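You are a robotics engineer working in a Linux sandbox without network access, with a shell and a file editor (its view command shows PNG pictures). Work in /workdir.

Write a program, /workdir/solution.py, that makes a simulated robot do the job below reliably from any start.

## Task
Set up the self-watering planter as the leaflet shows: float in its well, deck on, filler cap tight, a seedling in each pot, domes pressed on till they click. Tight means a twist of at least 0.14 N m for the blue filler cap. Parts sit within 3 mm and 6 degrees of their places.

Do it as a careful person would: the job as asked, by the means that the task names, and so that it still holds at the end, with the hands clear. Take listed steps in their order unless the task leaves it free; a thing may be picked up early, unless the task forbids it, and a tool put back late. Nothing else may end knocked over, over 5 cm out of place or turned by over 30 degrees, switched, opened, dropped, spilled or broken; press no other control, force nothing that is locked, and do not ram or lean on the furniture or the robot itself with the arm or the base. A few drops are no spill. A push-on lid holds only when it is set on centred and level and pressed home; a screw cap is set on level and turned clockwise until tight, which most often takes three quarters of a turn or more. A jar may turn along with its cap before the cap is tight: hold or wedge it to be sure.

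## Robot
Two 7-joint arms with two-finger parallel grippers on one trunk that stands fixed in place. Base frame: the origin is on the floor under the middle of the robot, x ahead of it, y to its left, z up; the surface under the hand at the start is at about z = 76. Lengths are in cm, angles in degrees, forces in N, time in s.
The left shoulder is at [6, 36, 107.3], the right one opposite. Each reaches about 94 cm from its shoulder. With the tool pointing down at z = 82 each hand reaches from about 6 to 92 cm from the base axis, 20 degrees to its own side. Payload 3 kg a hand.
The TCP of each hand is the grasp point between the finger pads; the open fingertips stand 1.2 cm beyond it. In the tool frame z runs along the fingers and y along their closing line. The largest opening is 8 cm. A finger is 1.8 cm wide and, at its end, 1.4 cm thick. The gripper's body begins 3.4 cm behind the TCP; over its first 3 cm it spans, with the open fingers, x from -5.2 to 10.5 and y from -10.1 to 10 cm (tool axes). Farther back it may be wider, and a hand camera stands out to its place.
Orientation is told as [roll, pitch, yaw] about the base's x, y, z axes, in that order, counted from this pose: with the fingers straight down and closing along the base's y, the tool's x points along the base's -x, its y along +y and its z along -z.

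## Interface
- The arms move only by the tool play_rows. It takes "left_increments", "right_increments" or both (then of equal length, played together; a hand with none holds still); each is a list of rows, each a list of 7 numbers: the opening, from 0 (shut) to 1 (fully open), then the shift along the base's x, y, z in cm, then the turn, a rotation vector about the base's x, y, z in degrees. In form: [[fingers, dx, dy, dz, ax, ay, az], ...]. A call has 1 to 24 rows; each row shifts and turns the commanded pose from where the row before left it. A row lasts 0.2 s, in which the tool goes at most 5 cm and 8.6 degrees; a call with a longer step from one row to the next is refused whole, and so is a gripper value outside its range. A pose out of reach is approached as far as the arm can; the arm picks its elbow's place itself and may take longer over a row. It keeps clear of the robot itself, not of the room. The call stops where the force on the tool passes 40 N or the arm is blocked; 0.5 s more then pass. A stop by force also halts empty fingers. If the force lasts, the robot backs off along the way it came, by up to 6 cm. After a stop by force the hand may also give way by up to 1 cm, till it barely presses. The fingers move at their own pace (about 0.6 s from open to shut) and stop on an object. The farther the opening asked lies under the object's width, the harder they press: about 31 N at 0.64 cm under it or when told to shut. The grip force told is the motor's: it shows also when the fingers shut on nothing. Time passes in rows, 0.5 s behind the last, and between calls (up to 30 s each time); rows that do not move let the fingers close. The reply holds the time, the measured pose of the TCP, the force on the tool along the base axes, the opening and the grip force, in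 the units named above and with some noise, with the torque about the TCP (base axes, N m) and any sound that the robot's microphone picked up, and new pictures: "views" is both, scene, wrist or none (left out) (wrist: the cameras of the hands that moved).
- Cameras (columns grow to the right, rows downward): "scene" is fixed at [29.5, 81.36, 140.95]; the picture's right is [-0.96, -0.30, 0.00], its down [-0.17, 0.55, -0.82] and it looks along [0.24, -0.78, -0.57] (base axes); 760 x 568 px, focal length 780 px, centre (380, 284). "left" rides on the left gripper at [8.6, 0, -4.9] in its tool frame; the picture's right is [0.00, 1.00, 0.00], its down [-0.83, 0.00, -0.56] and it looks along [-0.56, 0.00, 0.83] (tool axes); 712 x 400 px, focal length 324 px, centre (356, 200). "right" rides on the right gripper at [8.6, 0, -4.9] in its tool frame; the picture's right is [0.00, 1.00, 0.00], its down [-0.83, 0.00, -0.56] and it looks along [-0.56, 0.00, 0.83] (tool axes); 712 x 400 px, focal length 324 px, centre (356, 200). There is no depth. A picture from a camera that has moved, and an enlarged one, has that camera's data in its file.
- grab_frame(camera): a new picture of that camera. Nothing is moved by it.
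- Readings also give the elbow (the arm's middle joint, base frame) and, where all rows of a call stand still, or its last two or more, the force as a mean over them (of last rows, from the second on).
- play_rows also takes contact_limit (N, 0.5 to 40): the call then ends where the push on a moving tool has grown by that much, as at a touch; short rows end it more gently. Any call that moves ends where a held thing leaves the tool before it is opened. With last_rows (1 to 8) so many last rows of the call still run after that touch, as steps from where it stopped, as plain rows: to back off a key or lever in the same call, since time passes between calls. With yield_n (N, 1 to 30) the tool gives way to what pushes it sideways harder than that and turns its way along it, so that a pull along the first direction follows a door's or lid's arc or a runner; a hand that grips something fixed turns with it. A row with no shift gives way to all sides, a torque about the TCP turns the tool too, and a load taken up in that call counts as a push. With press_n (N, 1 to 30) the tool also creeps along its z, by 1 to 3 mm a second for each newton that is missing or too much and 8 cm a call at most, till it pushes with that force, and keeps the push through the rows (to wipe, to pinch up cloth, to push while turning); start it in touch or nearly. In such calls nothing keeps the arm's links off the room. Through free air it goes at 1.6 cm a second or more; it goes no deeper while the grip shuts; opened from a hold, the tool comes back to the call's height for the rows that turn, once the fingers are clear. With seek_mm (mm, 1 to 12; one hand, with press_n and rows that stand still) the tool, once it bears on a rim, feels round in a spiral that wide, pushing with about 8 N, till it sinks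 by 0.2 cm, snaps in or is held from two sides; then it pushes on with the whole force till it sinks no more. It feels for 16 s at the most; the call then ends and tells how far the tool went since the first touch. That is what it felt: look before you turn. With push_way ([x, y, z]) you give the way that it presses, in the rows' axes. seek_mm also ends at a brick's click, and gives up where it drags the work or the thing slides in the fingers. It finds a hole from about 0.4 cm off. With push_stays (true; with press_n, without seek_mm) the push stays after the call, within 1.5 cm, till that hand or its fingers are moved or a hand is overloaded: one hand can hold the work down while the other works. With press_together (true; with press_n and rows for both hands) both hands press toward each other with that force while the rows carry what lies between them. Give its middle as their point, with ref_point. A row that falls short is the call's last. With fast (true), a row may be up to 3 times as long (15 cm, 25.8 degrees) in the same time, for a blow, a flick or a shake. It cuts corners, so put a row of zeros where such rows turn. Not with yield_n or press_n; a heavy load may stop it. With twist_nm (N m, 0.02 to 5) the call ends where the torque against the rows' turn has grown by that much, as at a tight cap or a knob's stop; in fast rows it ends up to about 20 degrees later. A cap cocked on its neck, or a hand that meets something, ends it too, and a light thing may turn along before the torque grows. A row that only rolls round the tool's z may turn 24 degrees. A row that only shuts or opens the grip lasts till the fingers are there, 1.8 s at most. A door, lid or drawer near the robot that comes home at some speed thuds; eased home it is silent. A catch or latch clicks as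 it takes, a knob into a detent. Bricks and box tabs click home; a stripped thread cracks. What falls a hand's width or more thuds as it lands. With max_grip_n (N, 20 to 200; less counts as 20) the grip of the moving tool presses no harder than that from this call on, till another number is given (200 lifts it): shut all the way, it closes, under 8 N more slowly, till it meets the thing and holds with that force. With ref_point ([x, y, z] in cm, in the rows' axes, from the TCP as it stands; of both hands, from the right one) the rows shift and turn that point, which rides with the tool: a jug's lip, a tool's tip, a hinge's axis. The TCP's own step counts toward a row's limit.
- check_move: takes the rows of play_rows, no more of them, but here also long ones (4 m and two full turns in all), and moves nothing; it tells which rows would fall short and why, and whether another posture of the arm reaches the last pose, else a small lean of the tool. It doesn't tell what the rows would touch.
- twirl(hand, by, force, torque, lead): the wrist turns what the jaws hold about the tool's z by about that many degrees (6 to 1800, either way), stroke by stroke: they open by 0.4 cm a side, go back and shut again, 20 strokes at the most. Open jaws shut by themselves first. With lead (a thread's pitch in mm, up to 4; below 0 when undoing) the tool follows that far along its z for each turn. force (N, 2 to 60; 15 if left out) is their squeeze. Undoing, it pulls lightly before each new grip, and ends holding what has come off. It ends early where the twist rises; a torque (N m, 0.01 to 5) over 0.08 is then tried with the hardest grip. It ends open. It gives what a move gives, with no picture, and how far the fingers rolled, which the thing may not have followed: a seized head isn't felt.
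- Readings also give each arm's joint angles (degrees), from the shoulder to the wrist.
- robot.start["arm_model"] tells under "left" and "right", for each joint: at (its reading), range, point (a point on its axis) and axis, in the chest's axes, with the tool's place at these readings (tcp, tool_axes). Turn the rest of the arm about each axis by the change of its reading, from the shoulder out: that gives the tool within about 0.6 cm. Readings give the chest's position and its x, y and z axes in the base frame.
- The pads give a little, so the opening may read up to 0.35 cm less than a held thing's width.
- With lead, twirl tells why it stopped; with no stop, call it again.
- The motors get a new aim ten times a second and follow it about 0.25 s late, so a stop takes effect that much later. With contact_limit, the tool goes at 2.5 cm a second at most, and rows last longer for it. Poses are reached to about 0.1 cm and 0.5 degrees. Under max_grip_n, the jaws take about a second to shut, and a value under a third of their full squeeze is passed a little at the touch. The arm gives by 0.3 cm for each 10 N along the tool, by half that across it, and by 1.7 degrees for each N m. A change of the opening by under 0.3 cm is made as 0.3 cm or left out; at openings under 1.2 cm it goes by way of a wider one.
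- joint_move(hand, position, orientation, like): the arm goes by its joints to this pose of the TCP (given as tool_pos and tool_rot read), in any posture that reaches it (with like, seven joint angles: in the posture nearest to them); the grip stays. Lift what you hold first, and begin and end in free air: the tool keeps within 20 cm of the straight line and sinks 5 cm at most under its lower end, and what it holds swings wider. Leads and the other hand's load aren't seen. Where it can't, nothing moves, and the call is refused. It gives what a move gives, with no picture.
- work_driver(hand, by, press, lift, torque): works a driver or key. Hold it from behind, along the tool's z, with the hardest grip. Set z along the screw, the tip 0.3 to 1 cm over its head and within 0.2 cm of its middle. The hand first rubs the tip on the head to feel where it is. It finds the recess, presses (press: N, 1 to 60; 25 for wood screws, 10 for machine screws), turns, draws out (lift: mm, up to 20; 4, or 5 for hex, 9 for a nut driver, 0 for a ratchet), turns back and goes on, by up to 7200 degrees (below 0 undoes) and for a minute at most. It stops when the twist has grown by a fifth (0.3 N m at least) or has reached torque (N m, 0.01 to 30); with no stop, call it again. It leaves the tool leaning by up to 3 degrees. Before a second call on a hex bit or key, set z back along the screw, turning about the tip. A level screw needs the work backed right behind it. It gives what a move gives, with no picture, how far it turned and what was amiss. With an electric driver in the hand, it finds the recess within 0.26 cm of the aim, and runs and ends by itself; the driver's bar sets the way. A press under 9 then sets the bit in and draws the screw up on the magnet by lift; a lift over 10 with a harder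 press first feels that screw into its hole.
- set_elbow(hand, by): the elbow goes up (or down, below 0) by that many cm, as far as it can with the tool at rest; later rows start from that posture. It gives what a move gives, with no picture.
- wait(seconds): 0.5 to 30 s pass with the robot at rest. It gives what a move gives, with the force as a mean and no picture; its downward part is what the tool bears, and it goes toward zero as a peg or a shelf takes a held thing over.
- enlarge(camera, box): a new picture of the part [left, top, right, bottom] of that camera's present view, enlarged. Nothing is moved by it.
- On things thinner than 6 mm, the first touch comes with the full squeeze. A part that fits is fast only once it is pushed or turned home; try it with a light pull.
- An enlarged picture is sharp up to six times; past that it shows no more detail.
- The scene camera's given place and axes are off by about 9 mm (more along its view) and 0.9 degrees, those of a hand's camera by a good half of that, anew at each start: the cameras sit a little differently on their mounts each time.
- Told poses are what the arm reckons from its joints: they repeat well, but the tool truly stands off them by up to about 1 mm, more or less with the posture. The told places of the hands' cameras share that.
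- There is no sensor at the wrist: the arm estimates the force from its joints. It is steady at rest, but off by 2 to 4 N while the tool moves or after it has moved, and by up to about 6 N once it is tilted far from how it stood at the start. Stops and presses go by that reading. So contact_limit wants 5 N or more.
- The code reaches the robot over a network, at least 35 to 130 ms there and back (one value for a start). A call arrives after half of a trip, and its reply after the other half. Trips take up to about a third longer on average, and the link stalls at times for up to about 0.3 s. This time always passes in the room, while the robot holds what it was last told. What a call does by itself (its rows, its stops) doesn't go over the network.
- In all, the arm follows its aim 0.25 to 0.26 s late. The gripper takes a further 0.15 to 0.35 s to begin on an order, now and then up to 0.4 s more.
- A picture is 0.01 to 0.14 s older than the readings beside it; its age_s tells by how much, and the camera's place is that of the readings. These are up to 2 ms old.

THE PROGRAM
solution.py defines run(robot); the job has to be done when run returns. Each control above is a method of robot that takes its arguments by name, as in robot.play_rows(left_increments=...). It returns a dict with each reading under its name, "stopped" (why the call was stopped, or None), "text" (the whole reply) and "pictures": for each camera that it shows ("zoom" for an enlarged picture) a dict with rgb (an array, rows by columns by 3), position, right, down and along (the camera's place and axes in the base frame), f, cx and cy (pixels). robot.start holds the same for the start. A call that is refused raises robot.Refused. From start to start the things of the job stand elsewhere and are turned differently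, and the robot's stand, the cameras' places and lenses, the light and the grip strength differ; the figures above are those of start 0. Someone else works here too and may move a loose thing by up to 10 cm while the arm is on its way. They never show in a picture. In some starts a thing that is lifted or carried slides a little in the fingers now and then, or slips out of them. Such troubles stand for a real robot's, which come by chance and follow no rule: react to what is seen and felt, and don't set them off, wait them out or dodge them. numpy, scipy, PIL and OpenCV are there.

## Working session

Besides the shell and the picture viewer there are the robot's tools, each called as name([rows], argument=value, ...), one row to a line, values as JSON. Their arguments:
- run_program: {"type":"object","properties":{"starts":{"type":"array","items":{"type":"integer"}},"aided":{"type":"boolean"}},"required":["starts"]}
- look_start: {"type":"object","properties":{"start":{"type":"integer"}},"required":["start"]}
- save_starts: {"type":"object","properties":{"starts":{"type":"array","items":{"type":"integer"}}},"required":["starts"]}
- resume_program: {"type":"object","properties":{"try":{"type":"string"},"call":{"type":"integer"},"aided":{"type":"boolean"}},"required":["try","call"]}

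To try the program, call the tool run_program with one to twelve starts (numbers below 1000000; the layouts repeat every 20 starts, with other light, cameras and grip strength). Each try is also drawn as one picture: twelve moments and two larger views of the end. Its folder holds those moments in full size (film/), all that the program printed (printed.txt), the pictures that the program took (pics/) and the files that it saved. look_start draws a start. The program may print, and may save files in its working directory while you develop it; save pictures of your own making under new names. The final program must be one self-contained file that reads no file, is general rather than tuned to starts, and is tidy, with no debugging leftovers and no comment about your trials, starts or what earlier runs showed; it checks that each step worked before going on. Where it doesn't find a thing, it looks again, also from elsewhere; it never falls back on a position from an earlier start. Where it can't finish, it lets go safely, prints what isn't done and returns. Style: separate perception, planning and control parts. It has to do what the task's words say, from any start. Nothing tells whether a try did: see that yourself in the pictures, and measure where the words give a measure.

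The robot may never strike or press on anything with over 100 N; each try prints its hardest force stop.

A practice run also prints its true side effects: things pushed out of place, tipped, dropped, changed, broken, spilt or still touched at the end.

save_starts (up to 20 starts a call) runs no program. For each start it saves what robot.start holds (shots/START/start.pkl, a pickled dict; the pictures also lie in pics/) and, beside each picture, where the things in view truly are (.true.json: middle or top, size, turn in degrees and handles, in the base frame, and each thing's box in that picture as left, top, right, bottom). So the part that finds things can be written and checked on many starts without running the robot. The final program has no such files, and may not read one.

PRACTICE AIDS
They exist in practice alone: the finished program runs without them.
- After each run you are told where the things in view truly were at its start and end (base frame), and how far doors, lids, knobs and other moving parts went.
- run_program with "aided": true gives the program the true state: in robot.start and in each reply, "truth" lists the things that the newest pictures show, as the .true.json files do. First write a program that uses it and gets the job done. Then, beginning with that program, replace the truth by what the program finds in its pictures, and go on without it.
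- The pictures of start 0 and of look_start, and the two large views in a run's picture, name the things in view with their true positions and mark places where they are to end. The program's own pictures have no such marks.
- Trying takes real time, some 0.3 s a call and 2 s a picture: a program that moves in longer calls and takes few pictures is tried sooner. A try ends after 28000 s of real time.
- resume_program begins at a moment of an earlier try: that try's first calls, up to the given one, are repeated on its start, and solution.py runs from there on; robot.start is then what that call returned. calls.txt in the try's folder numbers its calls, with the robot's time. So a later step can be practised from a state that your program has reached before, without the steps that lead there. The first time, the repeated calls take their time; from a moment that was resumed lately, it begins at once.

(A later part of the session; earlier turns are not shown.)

View /workdir/v/a.png

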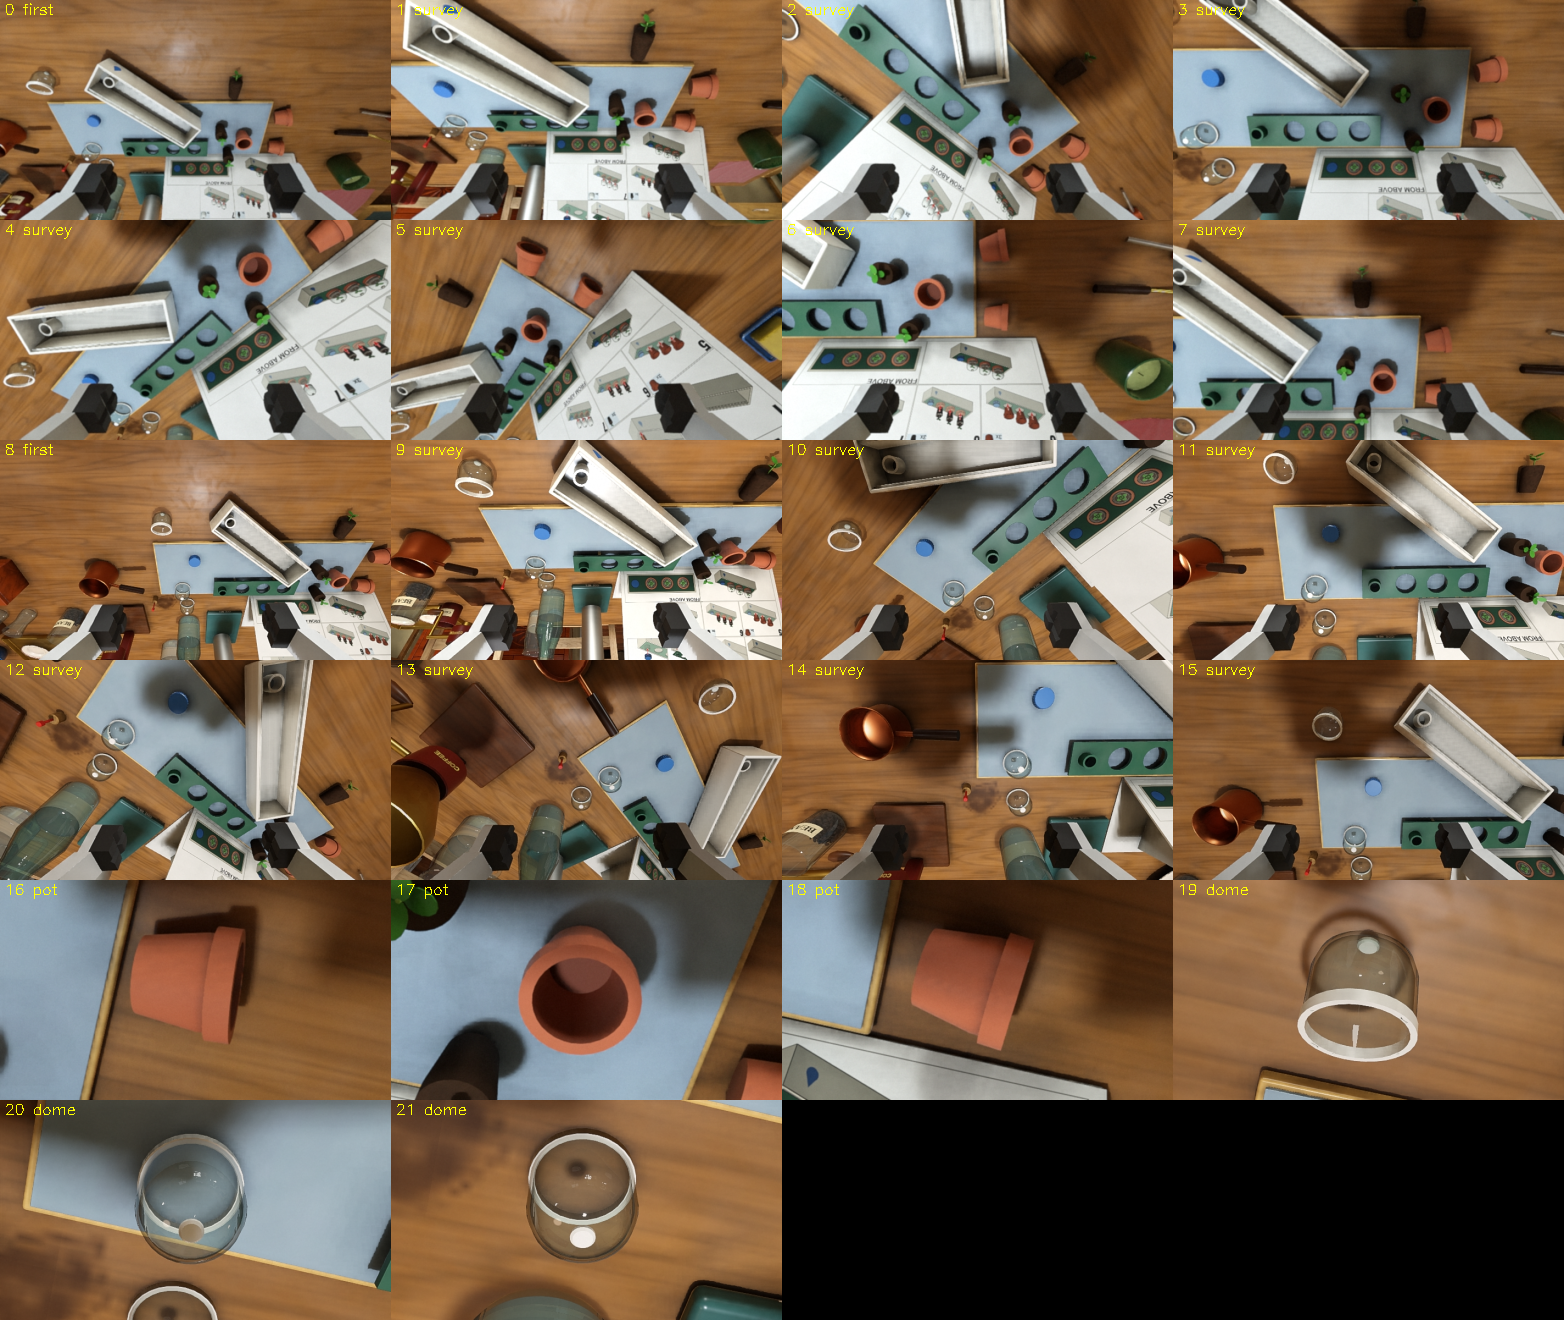

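```bash
cd /workdir && ls && cat src/00_geometry.py && cat src/40_kinematics.py && cat dev/collect.py
```

```text
dev
mont.py
pics
runs
sheet.py
shots
solution.py
src
start0
summ.py
summ.txt
v
"""Set up the self-watering planter: float, deck, filler cap, pots, seedlings, domes.

Parts of this file, in order: geometry, part models, perception, planning, control, the job.
Lengths are in cm, angles in degrees, forces in N, all in the robot's base frame unless said otherwise.
"""
import itertools

import cv2
import numpy as np
from scipy import ndimage
from scipy.spatial.transform import Rotation

# ======================================================================================================
# Geometry
# ======================================================================================================

EX, EY, EZ = np.eye(3)
TOOL_DOWN = np.diag([-1.0, 1.0, -1.0])
HANDS = ("left", "right")
SIDE = {"left": 1, "right": -1}


def norm(v, axis=-1):
    return np.linalg.norm(v, axis=axis)


def unit(v):
    v = np.asarray(v, float)
    return v / np.maximum(norm(v), 1e-9)[..., None]


def wrap(angle):
    return (angle + 180.0) % 360.0 - 180.0


def turn(vector):
    """Rotation matrix (or matrices) of a rotation vector in degrees."""
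    return Rotation.from_rotvec(np.array(vector, float), degrees=True).as_matrix()


def turn_vector(matrix):
    return Rotation.from_matrix(matrix).as_rotvec(degrees=True)


def angle_between(a, b):
    return np.degrees(np.arccos(np.clip(np.sum(unit(a) * unit(b), axis=-1), -1, 1)))


def swing(a, b):
    """The shortest rotation vector that takes direction a to direction b."""
    axis = np.cross(a, b) + 1e-9 * EX
    return unit(axis) * angle_between(a, b)[..., None]


def tool_rotation(yaw, lean=0.0):
    """Tool pointing down, turned by yaw; a positive lean lowers the camera's side."""
    return turn(yaw * EZ) @ turn(-lean * EY) @ TOOL_DOWN


def grid(*axes):
    return np.stack(np.meshgrid(*axes, indexing="ij"), axis=-1).reshape(-1, len(axes)).astype(float)


def span(half, step):
    """Evenly spaced values around zero."""
    n = int(round(half / step))
    return np.arange(-n, n + 1) * step


def box_distance(points, low, high):
    d = np.maximum(np.asarray(low, np.float32) - points, points - np.asarray(high, np.float32))
    return norm(np.maximum(d, 0)) + np.minimum(d.max(axis=-1), 0)


class Pose:
    """A place p and a rotation R, whose columns are the frame's axes."""

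    def __init__(self, p=(0, 0, 0), R=None):
        self.p = np.array(p, float)
        self.R = np.eye(3) if R is None else np.array(R, float)

    def __matmul__(self, other):
        return Pose(self.p + self.R @ other.p, self.R @ other.R)

    def inverse(self):
        return Pose(-self.R.T @ self.p, self.R.T)

    def to_world(self, points):
        return np.asarray(points) @ self.R.T + self.p

    def to_local(self, points):
        return (np.asarray(points) - self.p) @ self.R

    def shifted(self, by):
        return Pose(self.p + by, self.R)

    def at_height(self, z):
        return Pose([self.p[0], self.p[1], z], self.R)

    @property
    def axis(self):
        return self.R[:, 2]

    @property
    def tilt(self):
        return float(angle_between(self.axis, EZ))

    @property
    def yaw(self):
        return float(np.degrees(np.arctan2(self.R[1, 0], self.R[0, 0])))


class Trouble(Exception):
    """A step went wrong in a way that a new look and a new try may mend."""


# ======================================================================================================
# Planning: the arm's reach
# ======================================================================================================

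class Kinematics:
    """One arm's joints, from the model that the robot tells. Works on many poses at once."""

    def __init__(self, hand, start):
        model = start["arm_model"][hand]
        chest = Pose(start["chest position"], np.array(start["chest axes"]).T)
        self.side = SIDE[hand]
        self.rest = np.array(model["at"])
        self.limits = np.array(model["range"])
        self.points = chest.to_world(model["point"])
        self.axes = unit(np.array(model["axis"]) @ chest.R.T)
        self.tool = chest @ Pose(model["tcp"], Rotation.from_matrix(np.array(model["tool_axes"]).T).as_matrix())

    def forward(self, q):
        """TCP places and rotations, and the joints' points and axes, for joint angles (n, 7)."""
        R, t = np.tile(np.eye(3), (len(q), 1, 1)), np.zeros((len(q), 3))
        points, axes = [], []
        for j in range(7):
            points.append(R @ self.points[j] + t)
            axes.append(R @ self.axes[j])
            R = R @ turn((q[:, j:j + 1] - self.rest[j]) * self.axes[j])
            t = points[-1] - R @ self.points[j]
        return R @ self.tool.p + t, R @ self.tool.R, np.stack(points, 1), np.stack(axes, 1)

    def coordinates(self, p, R):
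        """Tool poses as rows of place, swing from straight down, and yaw counted within the wrist's range."""
        lean = swing(-EZ, R[..., 2])
        level = turn(-lean) @ R
        yaw = np.degrees(np.arctan2(-level[..., 1, 0], -level[..., 0, 0]))
        out = p - self.points[0]
        middle = np.degrees(np.arctan2(out[..., 1], out[..., 0])) + self.side * self.limits[6].mean()
        return np.concatenate([p, lean, (middle + wrap(yaw - middle))[..., None]], axis=-1)

    @staticmethod
    def poses(coordinates):
        return coordinates[..., :3], turn(coordinates[..., 3:6]) @ turn(coordinates[..., 6:] * EZ) @ TOOL_DOWN

    def solve(self, p, R):
        """Joint angles for tool poses, followed from the rest posture, and the degrees left to the nearest limit."""
        q = np.tile(self.rest, (len(p), 1))
        first, last = self.coordinates(self.tool.p, self.tool.R), self.coordinates(p, R)
        for share in np.r_[np.linspace(0, 1, 15)[1:], np.ones(5)]:
            aim_p, aim_R = self.poses(first + share * (last - first))
            now_p, now_R, points, axes = self.forward(q)
            miss = np.c_[(aim_p - now_p) / 30, np.radians(turn_vector(aim_R @ now_R.transpose(0, 2, 1)))]
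            J = np.concatenate([np.cross(axes, now_p[:, None] - points) / 30, axes], axis=2)
            step = J @ np.linalg.solve(J.transpose(0, 2, 1) @ J + 2e-3 * np.eye(6), miss[..., None])
            q = q + np.degrees(np.clip(step[..., 0], -0.6, 0.6))
        room = np.minimum(q - self.limits[:, 0], self.limits[:, 1] - q).min(axis=1)
        room = np.minimum.reduce([room, q[:, 3] - 38, 125 - abs(q[:, 4]), q[:, 5] + 5])
        return q, np.where(norm(miss) < 0.01, room, -90.0)

    def reaches(self, pose, room=4.0):
        return self.solve(pose.p[None], pose.R[None])[1][0] > room

    def between(self, a, b, step, turn_step):
        """The tool poses after a, up to b, no farther apart than the given steps."""
        first, last = self.coordinates(a.p, a.R), self.coordinates(b.p, b.R)
        change = last - first
        turning = norm([norm(change[3:6]), change[6]]) * (1 + 0.2 * (norm(change[3:6]) > 5))
        n = int(np.ceil(max(norm(change[:3]) / step, turning / turn_step, 1)))
        return [Pose(p, R) for p, R in zip(*self.poses(first + np.linspace(0, 1, n + 1)[1:, None] * change))]


import pickle
class Hand:
    def __init__(s,robot,h):
        s.r=robot;s.h=h;s.k=Kinematics(h,robot.start);s.upd(robot.start);s.g=1
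    def upd(s,r):
        s.last=r;s.pose=Pose(r[s.h+'_tool_pos'],Rotation.from_euler('xyz',r[s.h+'_tool_rot'],degrees=True).as_matrix()@TOOL_DOWN)
    def go(s,b):
        P=[s.pose]+s.k.between(s.pose,b,4.5,8)
        rows=[[s.g,*map(float,b.p-a.p),*map(float,turn_vector(b.R@a.R.T))] for a,b in zip(P,P[1:])]
        rows+=[[s.g,0,0,0,0,0,0]]
        for i in range(0,len(rows),24): s.upd(s.r.play_rows(**{s.h+'_increments':rows[i:i+24]}))
        q,room=s.k.solve(b.p[None],b.R[None])
        e=norm(s.pose.p-b.p); dq=abs(q[0]-s.last[s.h+'_joint angles']).max()
        if e>.3 or dq>25 or s.last['stopped']: print('MISS',s.h,b.p.round(1),round(e,2),q[0].round(),room.round(),s.last[s.h+'_joint angles'],s.last['stopped'])
    def aim(s,P,yaw,lean,d):
        R=tool_rotation(yaw,lean);b=Pose(np.array(P)-R@(np.array([8.6,0,-4.9])+d*np.array([-.562,0,.827])),R)
        for i in range(30):
            if s.k.reaches(b): break
            b=b.shifted(-1.5*unit((b.p-s.k.points[0])*[1,1,0]))
        s.go(b)
    def snap(s,log,tag,P=None,half=None):
        if P is None: r=s.r.grab_frame(camera=s.h)
        else:
            q=s.pose.to_local(P)-[8.6,0,-4.9];a=q@[-.562,0,.827];u,v=356+323.6*q[1]/a,200+323.6*(q@[-.827,0,-.562])/a
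            hh=np.clip(323.6*half/a,200/6,199);hw=hh*1.78;u=np.clip(u,hw,712-hw);v=np.clip(v,hh,400-hh)
            r=s.r.enlarge(camera=s.h,box=[float(x) for x in(u-hw,v-hh,u+hw,v+hh)])
        p=list(r['pictures'].values())[0]
        log.append(dict(cam=s.h,tag=tag,pic=p,tool=(s.pose.p,s.pose.R),opening=s.last[s.h+'_opening'],truth=r.get('truth'),aim=P))
def run(robot):
    log=[];H={h:Hand(robot,h) for h in HANDS}
    seen=[t for t in robot.start['truth']]
    deck=[t for t in seen if 'deck' in t['name']][0]; B=np.array([deck['centre'][0]-5.8,deck['centre'][1],77])
    for h in HANDS: H[h].go(Pose([38,48*SIDE[h],108],TOOL_DOWN))
    for h in HANDS:
        a=H[h];s=SIDE[h]
        a.go(Pose([45,14*s,112],TOOL_DOWN));a.snap(log,'first')
        for x,y,yaw,lean,d in [(2,10,0,15,42),(3,12,45,-10,36),(3,10,0,-22,36),(3,8,-45,-5,36),(10,27,-55,-5,38),(8,30,0,-15,34),(-8,20,0,-20,34)]:
            a.aim(B+[x,y*s,0],yaw*s,lean,d);a.snap(log,'survey')
            if y<15: a.snap(log,'cal',B+[1,0,2],11)
        things={(t['name'],tuple(t['centre'])):t for l in log for t in l['truth'] if 'centre' in t}
        for t in things.values():
            if t['name'].split()[-1] in (('pot','plug') if s>0 else('dome','cap','float')) and 'coffee' not in t['name']:
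                for yaw,lean,d in [(15,-8,24),(-15,12,23)]:
                    a.aim(t['centre'],yaw,lean,d);a.snap(log,t['name'].split()[-1],t['centre'],4.6)
        a.go(Pose([38,48*s,108],TOOL_DOWN))
    pickle.dump(log,open('log.pkl','wb'))
```

```bash
cd /workdir && cat dev/meas.py && cat sheet.py mont.py && head -60 summ.txt && cat dev/x0.py
```

```text
"""offline shape measuring: joint fit of camera mount, poses and shape parameters"""
import pickle,numpy as np,cv2,sys
from scipy.spatial.transform import Rotation as Rot
from scipy.optimize import least_squares
np.set_printoptions(precision=3,suppress=True,linewidth=170)
def rv(v): return Rot.from_rotvec(np.radians(v)).as_matrix()
def cam(p,d):
    R=np.c_[p['right'],p['down'],p['along']]; U,_,V=np.linalg.svd(R); R=U@V
    return p['position']+R@d[:3], R@rv(d[3:6])
def proj(p,C,P):
    q=(P-C[0])@C[1]; return np.c_[p['cx']-.5+p['f']*q[:,0]/q[:,2],p['cy']-.5+p['f']*q[:,1]/q[:,2]]
def circ(r,z,c=(0,0),n=48):
    a=np.arange(n)*2*np.pi/n
    return np.c_[c[0]+r*np.cos(a),c[1]+r*np.sin(a),np.full(n,z)],np.c_[-np.sin(a),np.cos(a),0*a]
def line(a,b,n):
    a,b=np.array(a,float),np.array(b,float);t=(np.arange(n)+.5)/n
    return a+t[:,None]*(b-a),np.tile((b-a)/np.linalg.norm(b-a),(n,1))
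def rect(l,w,z):
    c=[(l,w,z),(-l,w,z),(-l,-w,z),(l,-w,z)]
    return [line(c[i],c[(i+1)%4],50 if i%2==0 else 16) for i in range(4)]
def sil(r0,z0,r1,z1,eye,c=(0,0),n=10):
    e=eye-[c[0],c[1],0];rho=np.hypot(*e[:2]);ph=np.arctan2(e[1],e[0])
    co=(r0+(r1-r0)/(z1-z0)*(e[2]-z0))/rho;out=[]
    for s in(1,-1):
        a=ph+s*np.arccos(np.clip(co,-1,1));u=np.array([np.cos(a),np.sin(a)])
        P,T=line([*(c+r0*u),z0],[*(c+r1*u),z1],n); out.append((P,T))
    return out
def rev_inside(poly):
    from matplotlib.path import Path
def inpoly(r,z,poly):
    ins=np.zeros(r.shape,bool)
    for (r0,z0),(r1,z1) in zip(poly,poly[1:]+poly[:1]):
        if z0!=z1: ins^=((z0>z)!=(z1>z))&(r<r0+(z-z0)*(r1-r0)/(z1-z0))
    return ins
def vis(P,eye,inside):
    d=eye-P;d/=np.linalg.norm(d,axis=1,keepdims=True)
    t=np.r_[.06,.12,np.arange(.2,9,.1)]
    return inside(P[:,None]+t[None,:,None]*d[:,None]).sum(1)<1
def search(img,uv,n,rng):
    s=np.arange(-rng-1,rng+1.01,.5);t=np.c_[-n[:,1],n[:,0]];acc=0
    for k in(-1.5,0,1.5):
        Q=(uv[:,None]+s[None,:,None]*n[:,None]+k*t[:,None]).astype(np.float32)
        acc=acc+cv2.remap(img,Q[...,0],Q[...,1],cv2.INTER_LINEAR,borderMode=cv2.BORDER_REPLICATE)/3
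    g=np.linalg.norm(acc[:,2:]-acc[:,:-2],axis=2);s=s[1:-1]
    pk=(g[:,1:-1]>=g[:,2:])&(g[:,1:-1]>g[:,:-2])
    sc=np.sqrt(g[:,1:-1])*pk*np.exp(-.5*(s[1:-1]/rng*1.3)**2);k=sc.argmax(1)+1;i=np.arange(len(k))
    a,b,c=g[i,k-1],g[i,k],g[i,k+1];off=s[k]+.25*(a-c)/np.minimum(a-2*b+c,-1e-6)
    return off,(sc.max(1)>0)&(b>3)
def fit(obs,X,free,ranges,draw=None,prior={}):
    """obs: list of (pic, camkey, fn(X)->(pos,R), shape(X,eye)->(curves,inside)); X dict of arrays/floats"""
    X={k:np.array(v,float) for k,v in X.items()}
    def pack(): return np.concatenate([np.ravel(X[k]) for k in free])
    def unpack(v):
        Y=dict(X);i=0
        for k in free: n=X[k].size;Y[k]=v[i:i+n].reshape(X[k].shape);i+=n
        return Y
    def pts(Y,o):
        p,ck,pose,shape=o;C=cam(p,Y[ck]);pos,R=pose(Y);eye=R.T@(C[0]-pos);cur,ins=shape(Y,eye)
        return C,pos,R,eye,np.vstack([c[0] for c in cur]),np.vstack([c[1] for c in cur]),ins
    for rng in ranges:
        M=[]
        for o in obs:
            p=o[0];C,pos,R,eye,P,T,ins=pts(X,o);v=vis(P,eye,ins)
            uv=proj(p,C,pos+P@R.T);t=proj(p,C,pos+(P+.01*T)@R.T)-uv;t/=np.linalg.norm(t,axis=1,keepdims=True);n=np.c_[-t[:,1],t[:,0]]
            v&=(uv>3).all(1)&(uv[:,0]<708)&(uv[:,1]<396)
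            if p['f']<400: v&=~((uv[:,1]>290)&(abs(uv[:,0]-356)>90))
            if 'f32' not in p: p['f32']=cv2.GaussianBlur(p['rgb'].astype(np.float32),(0,0),.7)
            off,ok=search(p['f32'],uv,n,rng if p['f']>400 else max(1.5,rng/3));ok&=v
            M.append((ok,uv+off[:,None]*n,n,v,uv))
        def res(v,split=False):
            Y=unpack(v);out=[]
            for o,(ok,tg,n,_,_) in zip(obs,M):
                C,pos,R,eye,P,T,ins=pts(Y,o);out.append(((proj(o[0],C,pos+P[ok]@R.T)-tg[ok])*n[ok]).sum(1)*(1 if o[0]['f']>400 else 2.5))
            if split: return out
            return np.concatenate(out+[(v-v0)*1.0])
        v0=pack();s=least_squares(res,v0,loss='cauchy',f_scale=max(.6,rng/5),max_nfev=6);X=unpack(s.x)
    print('mad',np.array([np.median(abs(r)) if len(r) else 9 for r in res(s.x,True)]))
    for k in free: print(k,X[k].round(3),end='; ')
    print()
    if draw:
        ims={}
        for o,m in zip(obs,M):
            im=ims.setdefault(id(o[0]),o[0]['rgb'].copy())
            for (u,v),ok,tg in zip(m[4][m[3]],m[0][m[3]],m[1][m[3]]):
                cv2.circle(im,(int(u*16),int(v*16)),16,(0,255,255) if ok and np.hypot(*(tg-[u,v]))<1.2 else (255,0,255),-1,cv2.LINE_AA,4)
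        ims=list(ims.values());ims+=[0*ims[0]]*(len(ims)%2)
        cv2.imwrite(draw,np.vstack([np.hstack(ims[i:i+2]) for i in range(0,len(ims),2)])[...,::-1])
    return X
def pose6(k): return lambda Y:(Y[k][:3],rv(Y[k][3:]))
def pose3(k,z=None): return lambda Y:(np.r_[Y[k][:2],Y[k][2] if z is None else z],np.eye(3))
def deck(Y,eye):
    # origin: middle of the top face; neck toward +x
    L,W,t,h0,pitch,hr,nx,nro,nri,nh=Y['deck']
    cur=rect(L,W,0)+rect(L,W,-t)
    for i in range(3): cur+=[circ(hr,0,(h0+i*pitch,0),32),circ(hr,-t,(h0+i*pitch,0),32)]
    cur+=[circ(nro,nh,(nx,0),32),circ(nri,nh,(nx,0),32),circ(nro,0,(nx,0),32)]+sil(nro,0,nro,nh,eye,np.array([nx,0]),5)
    def ins(Q):
        x,y,z=Q[...,0],Q[...,1],Q[...,2];m=(abs(x)<L-.01)&(abs(y)<W-.01)&(z<0)&(z>-t)
        for i in range(3): m&=np.hypot(x-h0-i*pitch,y)>hr+.01
        r=np.hypot(x-nx,y);return m|((r<nro-.02)&(r>nri+.02)&(z>0)&(z<nh))
    return cur,ins
def trough(Y,eye):
    # origin: middle of the rim's top; well toward +x
    L,W,Li,Wi,H,wx,wro,wri,wz,e=Y['trough']
    cur=rect(L-e,W-e,-e)+rect(Li+e,Wi+e,-e)+rect(L-e,W-e,-H+e)+[circ(wro,wz,(wx,0),32),circ(wri,wz,(wx,0),32)]
    def ins(Q):
        x,y,z=Q[...,0],Q[...,1],Q[...,2]
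        return (abs(x)<L-e-.02)&(abs(y)<W-e-.02)&(z<-e)&(z>-H)&((abs(x)>Li+e+.02)|(abs(y)>Wi+e+.02)|(z<-H+.4))
    return cur,ins
def revolve(key,mk):
    def shape(Y,eye):
        circles,cones,poly=mk(*Y[key])
        cur=[circ(r,z,n=40) for r,z in circles]
        for c in cones: cur+=sil(*c,eye)
        def ins(Q): return inpoly(np.hypot(Q[...,0],Q[...,1])+.015,Q[...,2],poly)
        return cur,ins
    return shape
def pot(ro,ri,H,zr,r1,r0,rf,zf): return [(ro,H),(ri,H),(ro,zr),(r0,0),(rf,zf)],[(ro,zr,ro,H),(r0,0,r1,zr)],[(0,0),(r0,0),(r1,zr),(ro,zr),(ro,H),(ri+.03,H),(rf+.03,zf),(0,zf)]
def plug(r0,r1,H): return [(r0,0),(r1,H)],[(r0,0,r1,H)],[(0,0),(r0,0),(r1,H),(0,H)]
def flo(rc,hc,rs,rk,zk,H,c): return [(rc,0),(rc,hc),(rk,zk),(rk,H-c)],[(rc,0,rc,hc),(rs,hc,rs,zk),(rk,zk,rk,H-c)],[(0,0),(rc,0),(rc,hc),(rs,hc),(rs,zk),(rk,zk),(rk,H-c),(0,H-c)]
def cap(r,rt,H): return [(rt,H),(r,0)],[(r,0,r,H-.1)],[(0,0),(r,0),(r,H-.1),(rt,H),(0,H)]
def dome(ro,ri,h,rk,zk,rw,zw): return [(ro,0),(ro,h),(ri,0),(ri,h),(rk,zk)],[(rw,h,rw,zw)],[(ri+.03,0),(ro,0),(ro,h),(ri+.03,h)]
import sys,pickle,numpy as np,cv2
L=pickle.load(open(sys.argv[1],'rb')); sc=float(sys.argv[2]); cols=int(sys.argv[3])
if len(sys.argv)>4: L=[L[i] for i in eval(sys.argv[4])]
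ims=[]
for i,l in enumerate(L):
    im=l['pic']['rgb']; im=cv2.resize(im,(int(712*sc),int(400*sc)),interpolation=cv2.INTER_AREA).copy(); cv2.putText(im,f"{i} {l['tag']}",(4,14),0,.5,(255,255,0),1); ims.append(im)
ims+=[0*ims[0]]*(-len(ims)%cols)
cv2.imwrite('/workdir/v/a.png',np.vstack([np.hstack(ims[i:i+cols]) for i in range(0,len(ims),cols)])[...,::-1])
import sys
from PIL import Image
def mont(out,files,cols=2,scale=1.0):
    ims=[Image.open(f).convert('RGB') for f in files]
    if scale!=1: ims=[i.resize((int(i.width*scale),int(i.height*scale)),Image.LANCZOS) for i in ims]
    w=max(i.width for i in ims);h=max(i.height for i in ims)
    rows=(len(ims)+cols-1)//cols
    W=Image.new('RGB',(w*cols,h*rows))
    for k,i in enumerate(ims): W.paste(i,((k%cols)*w,(k//cols)*h))
    W.save(out)
if __name__=='__main__':
    mont(sys.argv[1],sys.argv[4:],int(sys.argv[2]),float(sys.argv[3]))
===== 0 L [52.91, 32.06, 109.75] R [49.5, -17.03, 102.43] chest [0.01, 0.0, 107.3] f 780.3 323.6 323.6
   plug [48.1,22.5,80.4] [56.5,24.0,80.4] [62.3,25.2,80.4]
   cap [70.7,-23.1,76.7]
   dome [49.3,-21.2,79.4] [56.2,-14.0,79.4] [63.6,-13.0,79.4]
   other coffee pot[57.0,-36.3,80.5]
   float [71.0,-14.3,78.8]
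   deck [62.3,5.0,79.3] yaw-90
   leaflet [76.4,25.6,89.3] yaw-90
   board [56.5,5.0,77.1] yaw-90
   pot [48.1,32.7,79.1] [55.4,33.2,79.1] [63.7,31.2,79.1]
   trough [51.3,5.0,80.0] yaw-90
===== 1 L [54.06, 13.96, 110.84] R [59.29, -32.74, 107.06] chest [0.0, 0.01, 107.32] f 780.3 323.6 323.6
   plug [49.3,9.0,80.4] [54.7,9.3,80.4] [63.7,9.0,80.4]
   cap [53.4,-36.4,77.8]
   dome [44.8,-29.5,79.0] TILT19 [60.2,-35.4,79.4] [70.2,-33.4,78.3]
   float [72.0,-14.1,78.8]
   deck [62.3,-10.0,79.3] yaw-90
   leaflet [76.4,10.6,89.3] yaw-90
   pot [47.6,16.7,79.1] [56.0,19.7,79.1] [63.7,16.2,79.1]
   other soda bottle[82.0,-31.0,85.7] soda stand head[83.0,-18.0,114.5]
   trough [51.3,-10.0,80.0] yaw-90
===== 2 L [62.36, 24.85, 109.39] R [58.58, -27.57, 105.79] chest [0.0, -0.01, 107.29] f 519.0 323.6 323.6
   plug [63.3,21.3,80.4] [71.8,17.7,80.4] [78.7,19.0,80.4]
   cap [69.1,-17.0,77.8]
   dome [61.9,-24.2,79.4] [84.2,-19.2,78.3] [87.2,-7.7,78.3]
   other coffee pot[72.0,-41.3,80.5]
   float [72.1,-26.2,79.9]
   deck [77.3,0.0,79.3] yaw-90
   leaflet [91.4,20.6,89.3] yaw-90
   board [71.5,0.0,77.1] yaw-90
   pot [58.3,29.3,78.0] TILT79 [69.0,32.7,78.0] TILT78 [78.7,26.2,79.1]
   trough [66.3,0.0,80.0] yaw-90
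===== 3 L [52.29, 11.26, 103.58] R [46.57, -33.34, 104.43] chest [0.02, 0.0, 107.27] f 749.1 323.6 323.6
   plug [54.0,8.7,80.4] [61.2,8.8,80.4] [68.4,8.8,80.4]
   cap [73.8,-22.3,76.7]
   dome [56.1,-32.5,79.4] [64.6,-31.8,79.4] [73.9,-33.8,78.9] TILT15
   other coffee pot[62.0,-51.3,80.5]
   float [74.8,-14.1,78.8]
   deck [67.1,-10.2,79.3] yaw-90
   leaflet [81.4,10.6,89.3] yaw-90
   board [61.3,-10.2,77.1] yaw-90
   pot [53.2,18.3,79.1] [61.1,16.0,79.1] [68.3,16.0,79.1]
   trough [56.1,-10.3,80.0] yaw-90
===== 4 L [62.98, 27.97, 112.93] R [57.63, -22.31, 113.34] chest [-0.01, -0.0, 107.3] f 639.2 323.6 323.6
   plug [45.7,23.5,77.6] TILT84 [61.5,24.9,80.4] [63.3,16.6,80.4]
   cap [72.1,-20.1,77.6] TILT37
   dome [49.6,-27.3,79.0] TILT18 [75.8,-12.6,78.3] [76.0,-30.5,78.3]
   float [62.6,-29.9,79.9]
   deck [67.3,0.0,79.3] yaw-90
   leaflet [81.4,20.6,89.3] yaw-90
   pot [51.7,33.7,78.0] TILT79 [58.7,34.3,78.0] TILT79 [68.7,26.2,79.1]
   other soda siphon stand gas button[88.0,-8.0,117.0] soda stand head[88.0,-8.0,114.5]
   trough [52.4,0.7,80.0] yaw90
===== 5 L [46.38, 36.5, 113.34] R [64.92, -18.51, 112.23] chest [0.01, -0.0, 107.31] f 533.7 323.6 323.6
   plug [60.4,26.6,80.4] [66.9,30.6,80.4] [73.7,29.0,80.4]
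   cap [78.5,2.0,76.7]
   dome [54.7,-20.6,78.9] TILT16 [67.0,-12.1,79.4] [73.4,-6.8,79.4]
   other coffee pot[67.0,-31.3,80.5] soda siphon stand gas button[93.0,2.0,117.0] soda stand head[93.0,2.0,114.5]
   float [80.6,-6.2,78.8]
   deck [72.3,10.0,79.3] yaw-90
import numpy as np, time, pickle
from scipy.spatial.transform import Rotation as Rot
R0=np.diag([-1.,1,-1])
def rpy(r,p,y): return Rot.from_euler('xyz',[r,p,y],degrees=True).as_matrix()@R0
def ori(yaw,tilt=0):
    # tilt>0: fingers point toward the tool's former -x (forward), camera side down
    return Rot.from_euler('z',yaw,degrees=True).as_matrix()@Rot.from_euler('y',-tilt,degrees=True).as_matrix()@R0
class X:
    def __init__(s,robot):
        s.r=robot; s.st={}; s.log=[]; s.upd(robot.start); s.g={h:min(1,s.st[h+'_opening']/8) for h in('left','right')}
    def upd(s,r):
        for k,v in r.items():
            if k.startswith(('left_','right_')) or k=='truth': s.st[k]=v
        s.last=r; return r
    def pose(s,h): return np.array(s.st[h+'_tool_pos']),rpy(*s.st[h+'_tool_rot'])
    def rows(s,h,p,R=None,step=4.5,rstep=8):
        p0,R_=s.pose(h)
        d=np.array(p,float)-p0; w=np.zeros(3) if R is None else Rot.from_matrix(R@R_.T).as_rotvec(degrees=True)
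        n=int(max(1,np.ceil(np.linalg.norm(d)/step),np.ceil(np.linalg.norm(w)/rstep)))
        return [[s.g[h],*map(float,d/n),*map(float,w/n)]]*n
    def play(s,h,rows,**k):
        for i in range(0,len(rows),24):
            r=s.upd(s.r.play_rows(**{h+'_increments':rows[i:i+24]},**k))
            if r['stopped']: break
        return r
    def go(s,h,p,R=None,step=4.5,rstep=8,**k): return s.play(h,s.rows(h,p,R,step,rstep),**k)
    def grip(s,h,cm,**k):
        s.g[h]=cm/8; return s.play(h,[[s.g[h],0,0,0,0,0,0]]*2,**k)
    def snap(s,c,box=None,tag=''):
        r=s.r.grab_frame(camera=c) if box is None else s.r.enlarge(camera=c,box=[float(b) for b in box])
        p=list(r['pictures'].values())[0]
        s.log.append(dict(cam=c,tag=tag,pic=p,st={k:v for k,v in s.st.items()},truth=r.get('truth'))); return p
    def save(s): pickle.dump(s.log,open('log.pkl','wb'))
    def things(s,name,r=None): return [t for t in (r or s.r.start)['truth'] if name in t['name']]
    def proj(s,h,P):
        p,R=s.pose(h); q=R.T@(np.array(P)-p)-[8.6,0,-4.9]
        a=q@[-.562,0,.827]; return np.array([356+323.6*q[1]/a,200+323.6*(q@[-.827,0,-.562])/a]),a
    def zoom(s,h,P,half,tag=''):
        (u,v),a=s.proj(h,P); hh=max(200/6,323.6*half/a); hw=hh*1.78
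        u=np.clip(u,hw,712-hw); v=np.clip(v,hh,400-hh)
        return s.snap(h,[u-hw,v-hh,u+hw,v+hh],tag)
    def aim(s,h,P,dist,R,**k):
        "camera axis through P"
        s.go(h,np.array(P)-R@(np.array([8.6,0,-4.9])+dist*np.array([-.562,0,.827])),R,**k)
    def show(s,h): print(h,{k[len(h)+1:]:v for k,v in s.st.items() if k.startswith(h)})
    def say(s,h,tag=''):
        r=s.last; extra=[l for l in r['text'].split('\n') if not l.startswith(('left_','right_','chest','time_s')) and 'joints allow' not in l]
        print(tag,h[0],s.st[h+'_tool_pos'],s.st[h+'_tool_rot'],'F',s.st[h+'_contact_force'],'T',s.st[h+'_ft_torque'],'op',s.st[h+'_opening'],s.st[h+'_grasp_force'],extra)
    def truth(s,name,near=None):
        t=s.things(name,s.r.grab_frame(camera='scene'))
        if near is not None: t=sorted(t,key=lambda t:np.linalg.norm(np.array(t['centre'][:2])-near[:2]))[:1]
        for q in t: print('   truth',q['name'],q['centre'],q['yaw'],q['tilt'],q['foot_top_z'])
        return t
    def up(s,h,z,**k): p,_=s.pose(h); return s.go(h,[p[0],p[1],z],**k)
    def pick(s,h,p,R,op,grip=20,zs=92):
        s.g[h]=op/8; s.go(h,[p[0],p[1],zs],R); s.go(h,[p[0],p[1],p[2]+1.5],R,step=3); s.go(h,p,R,step=1); s.say(h,'at')
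        s.grip(h,0,max_grip_n=grip); s.say(h,'grip'); s.up(h,zs,step=3); s.say(h,'lifted')
```

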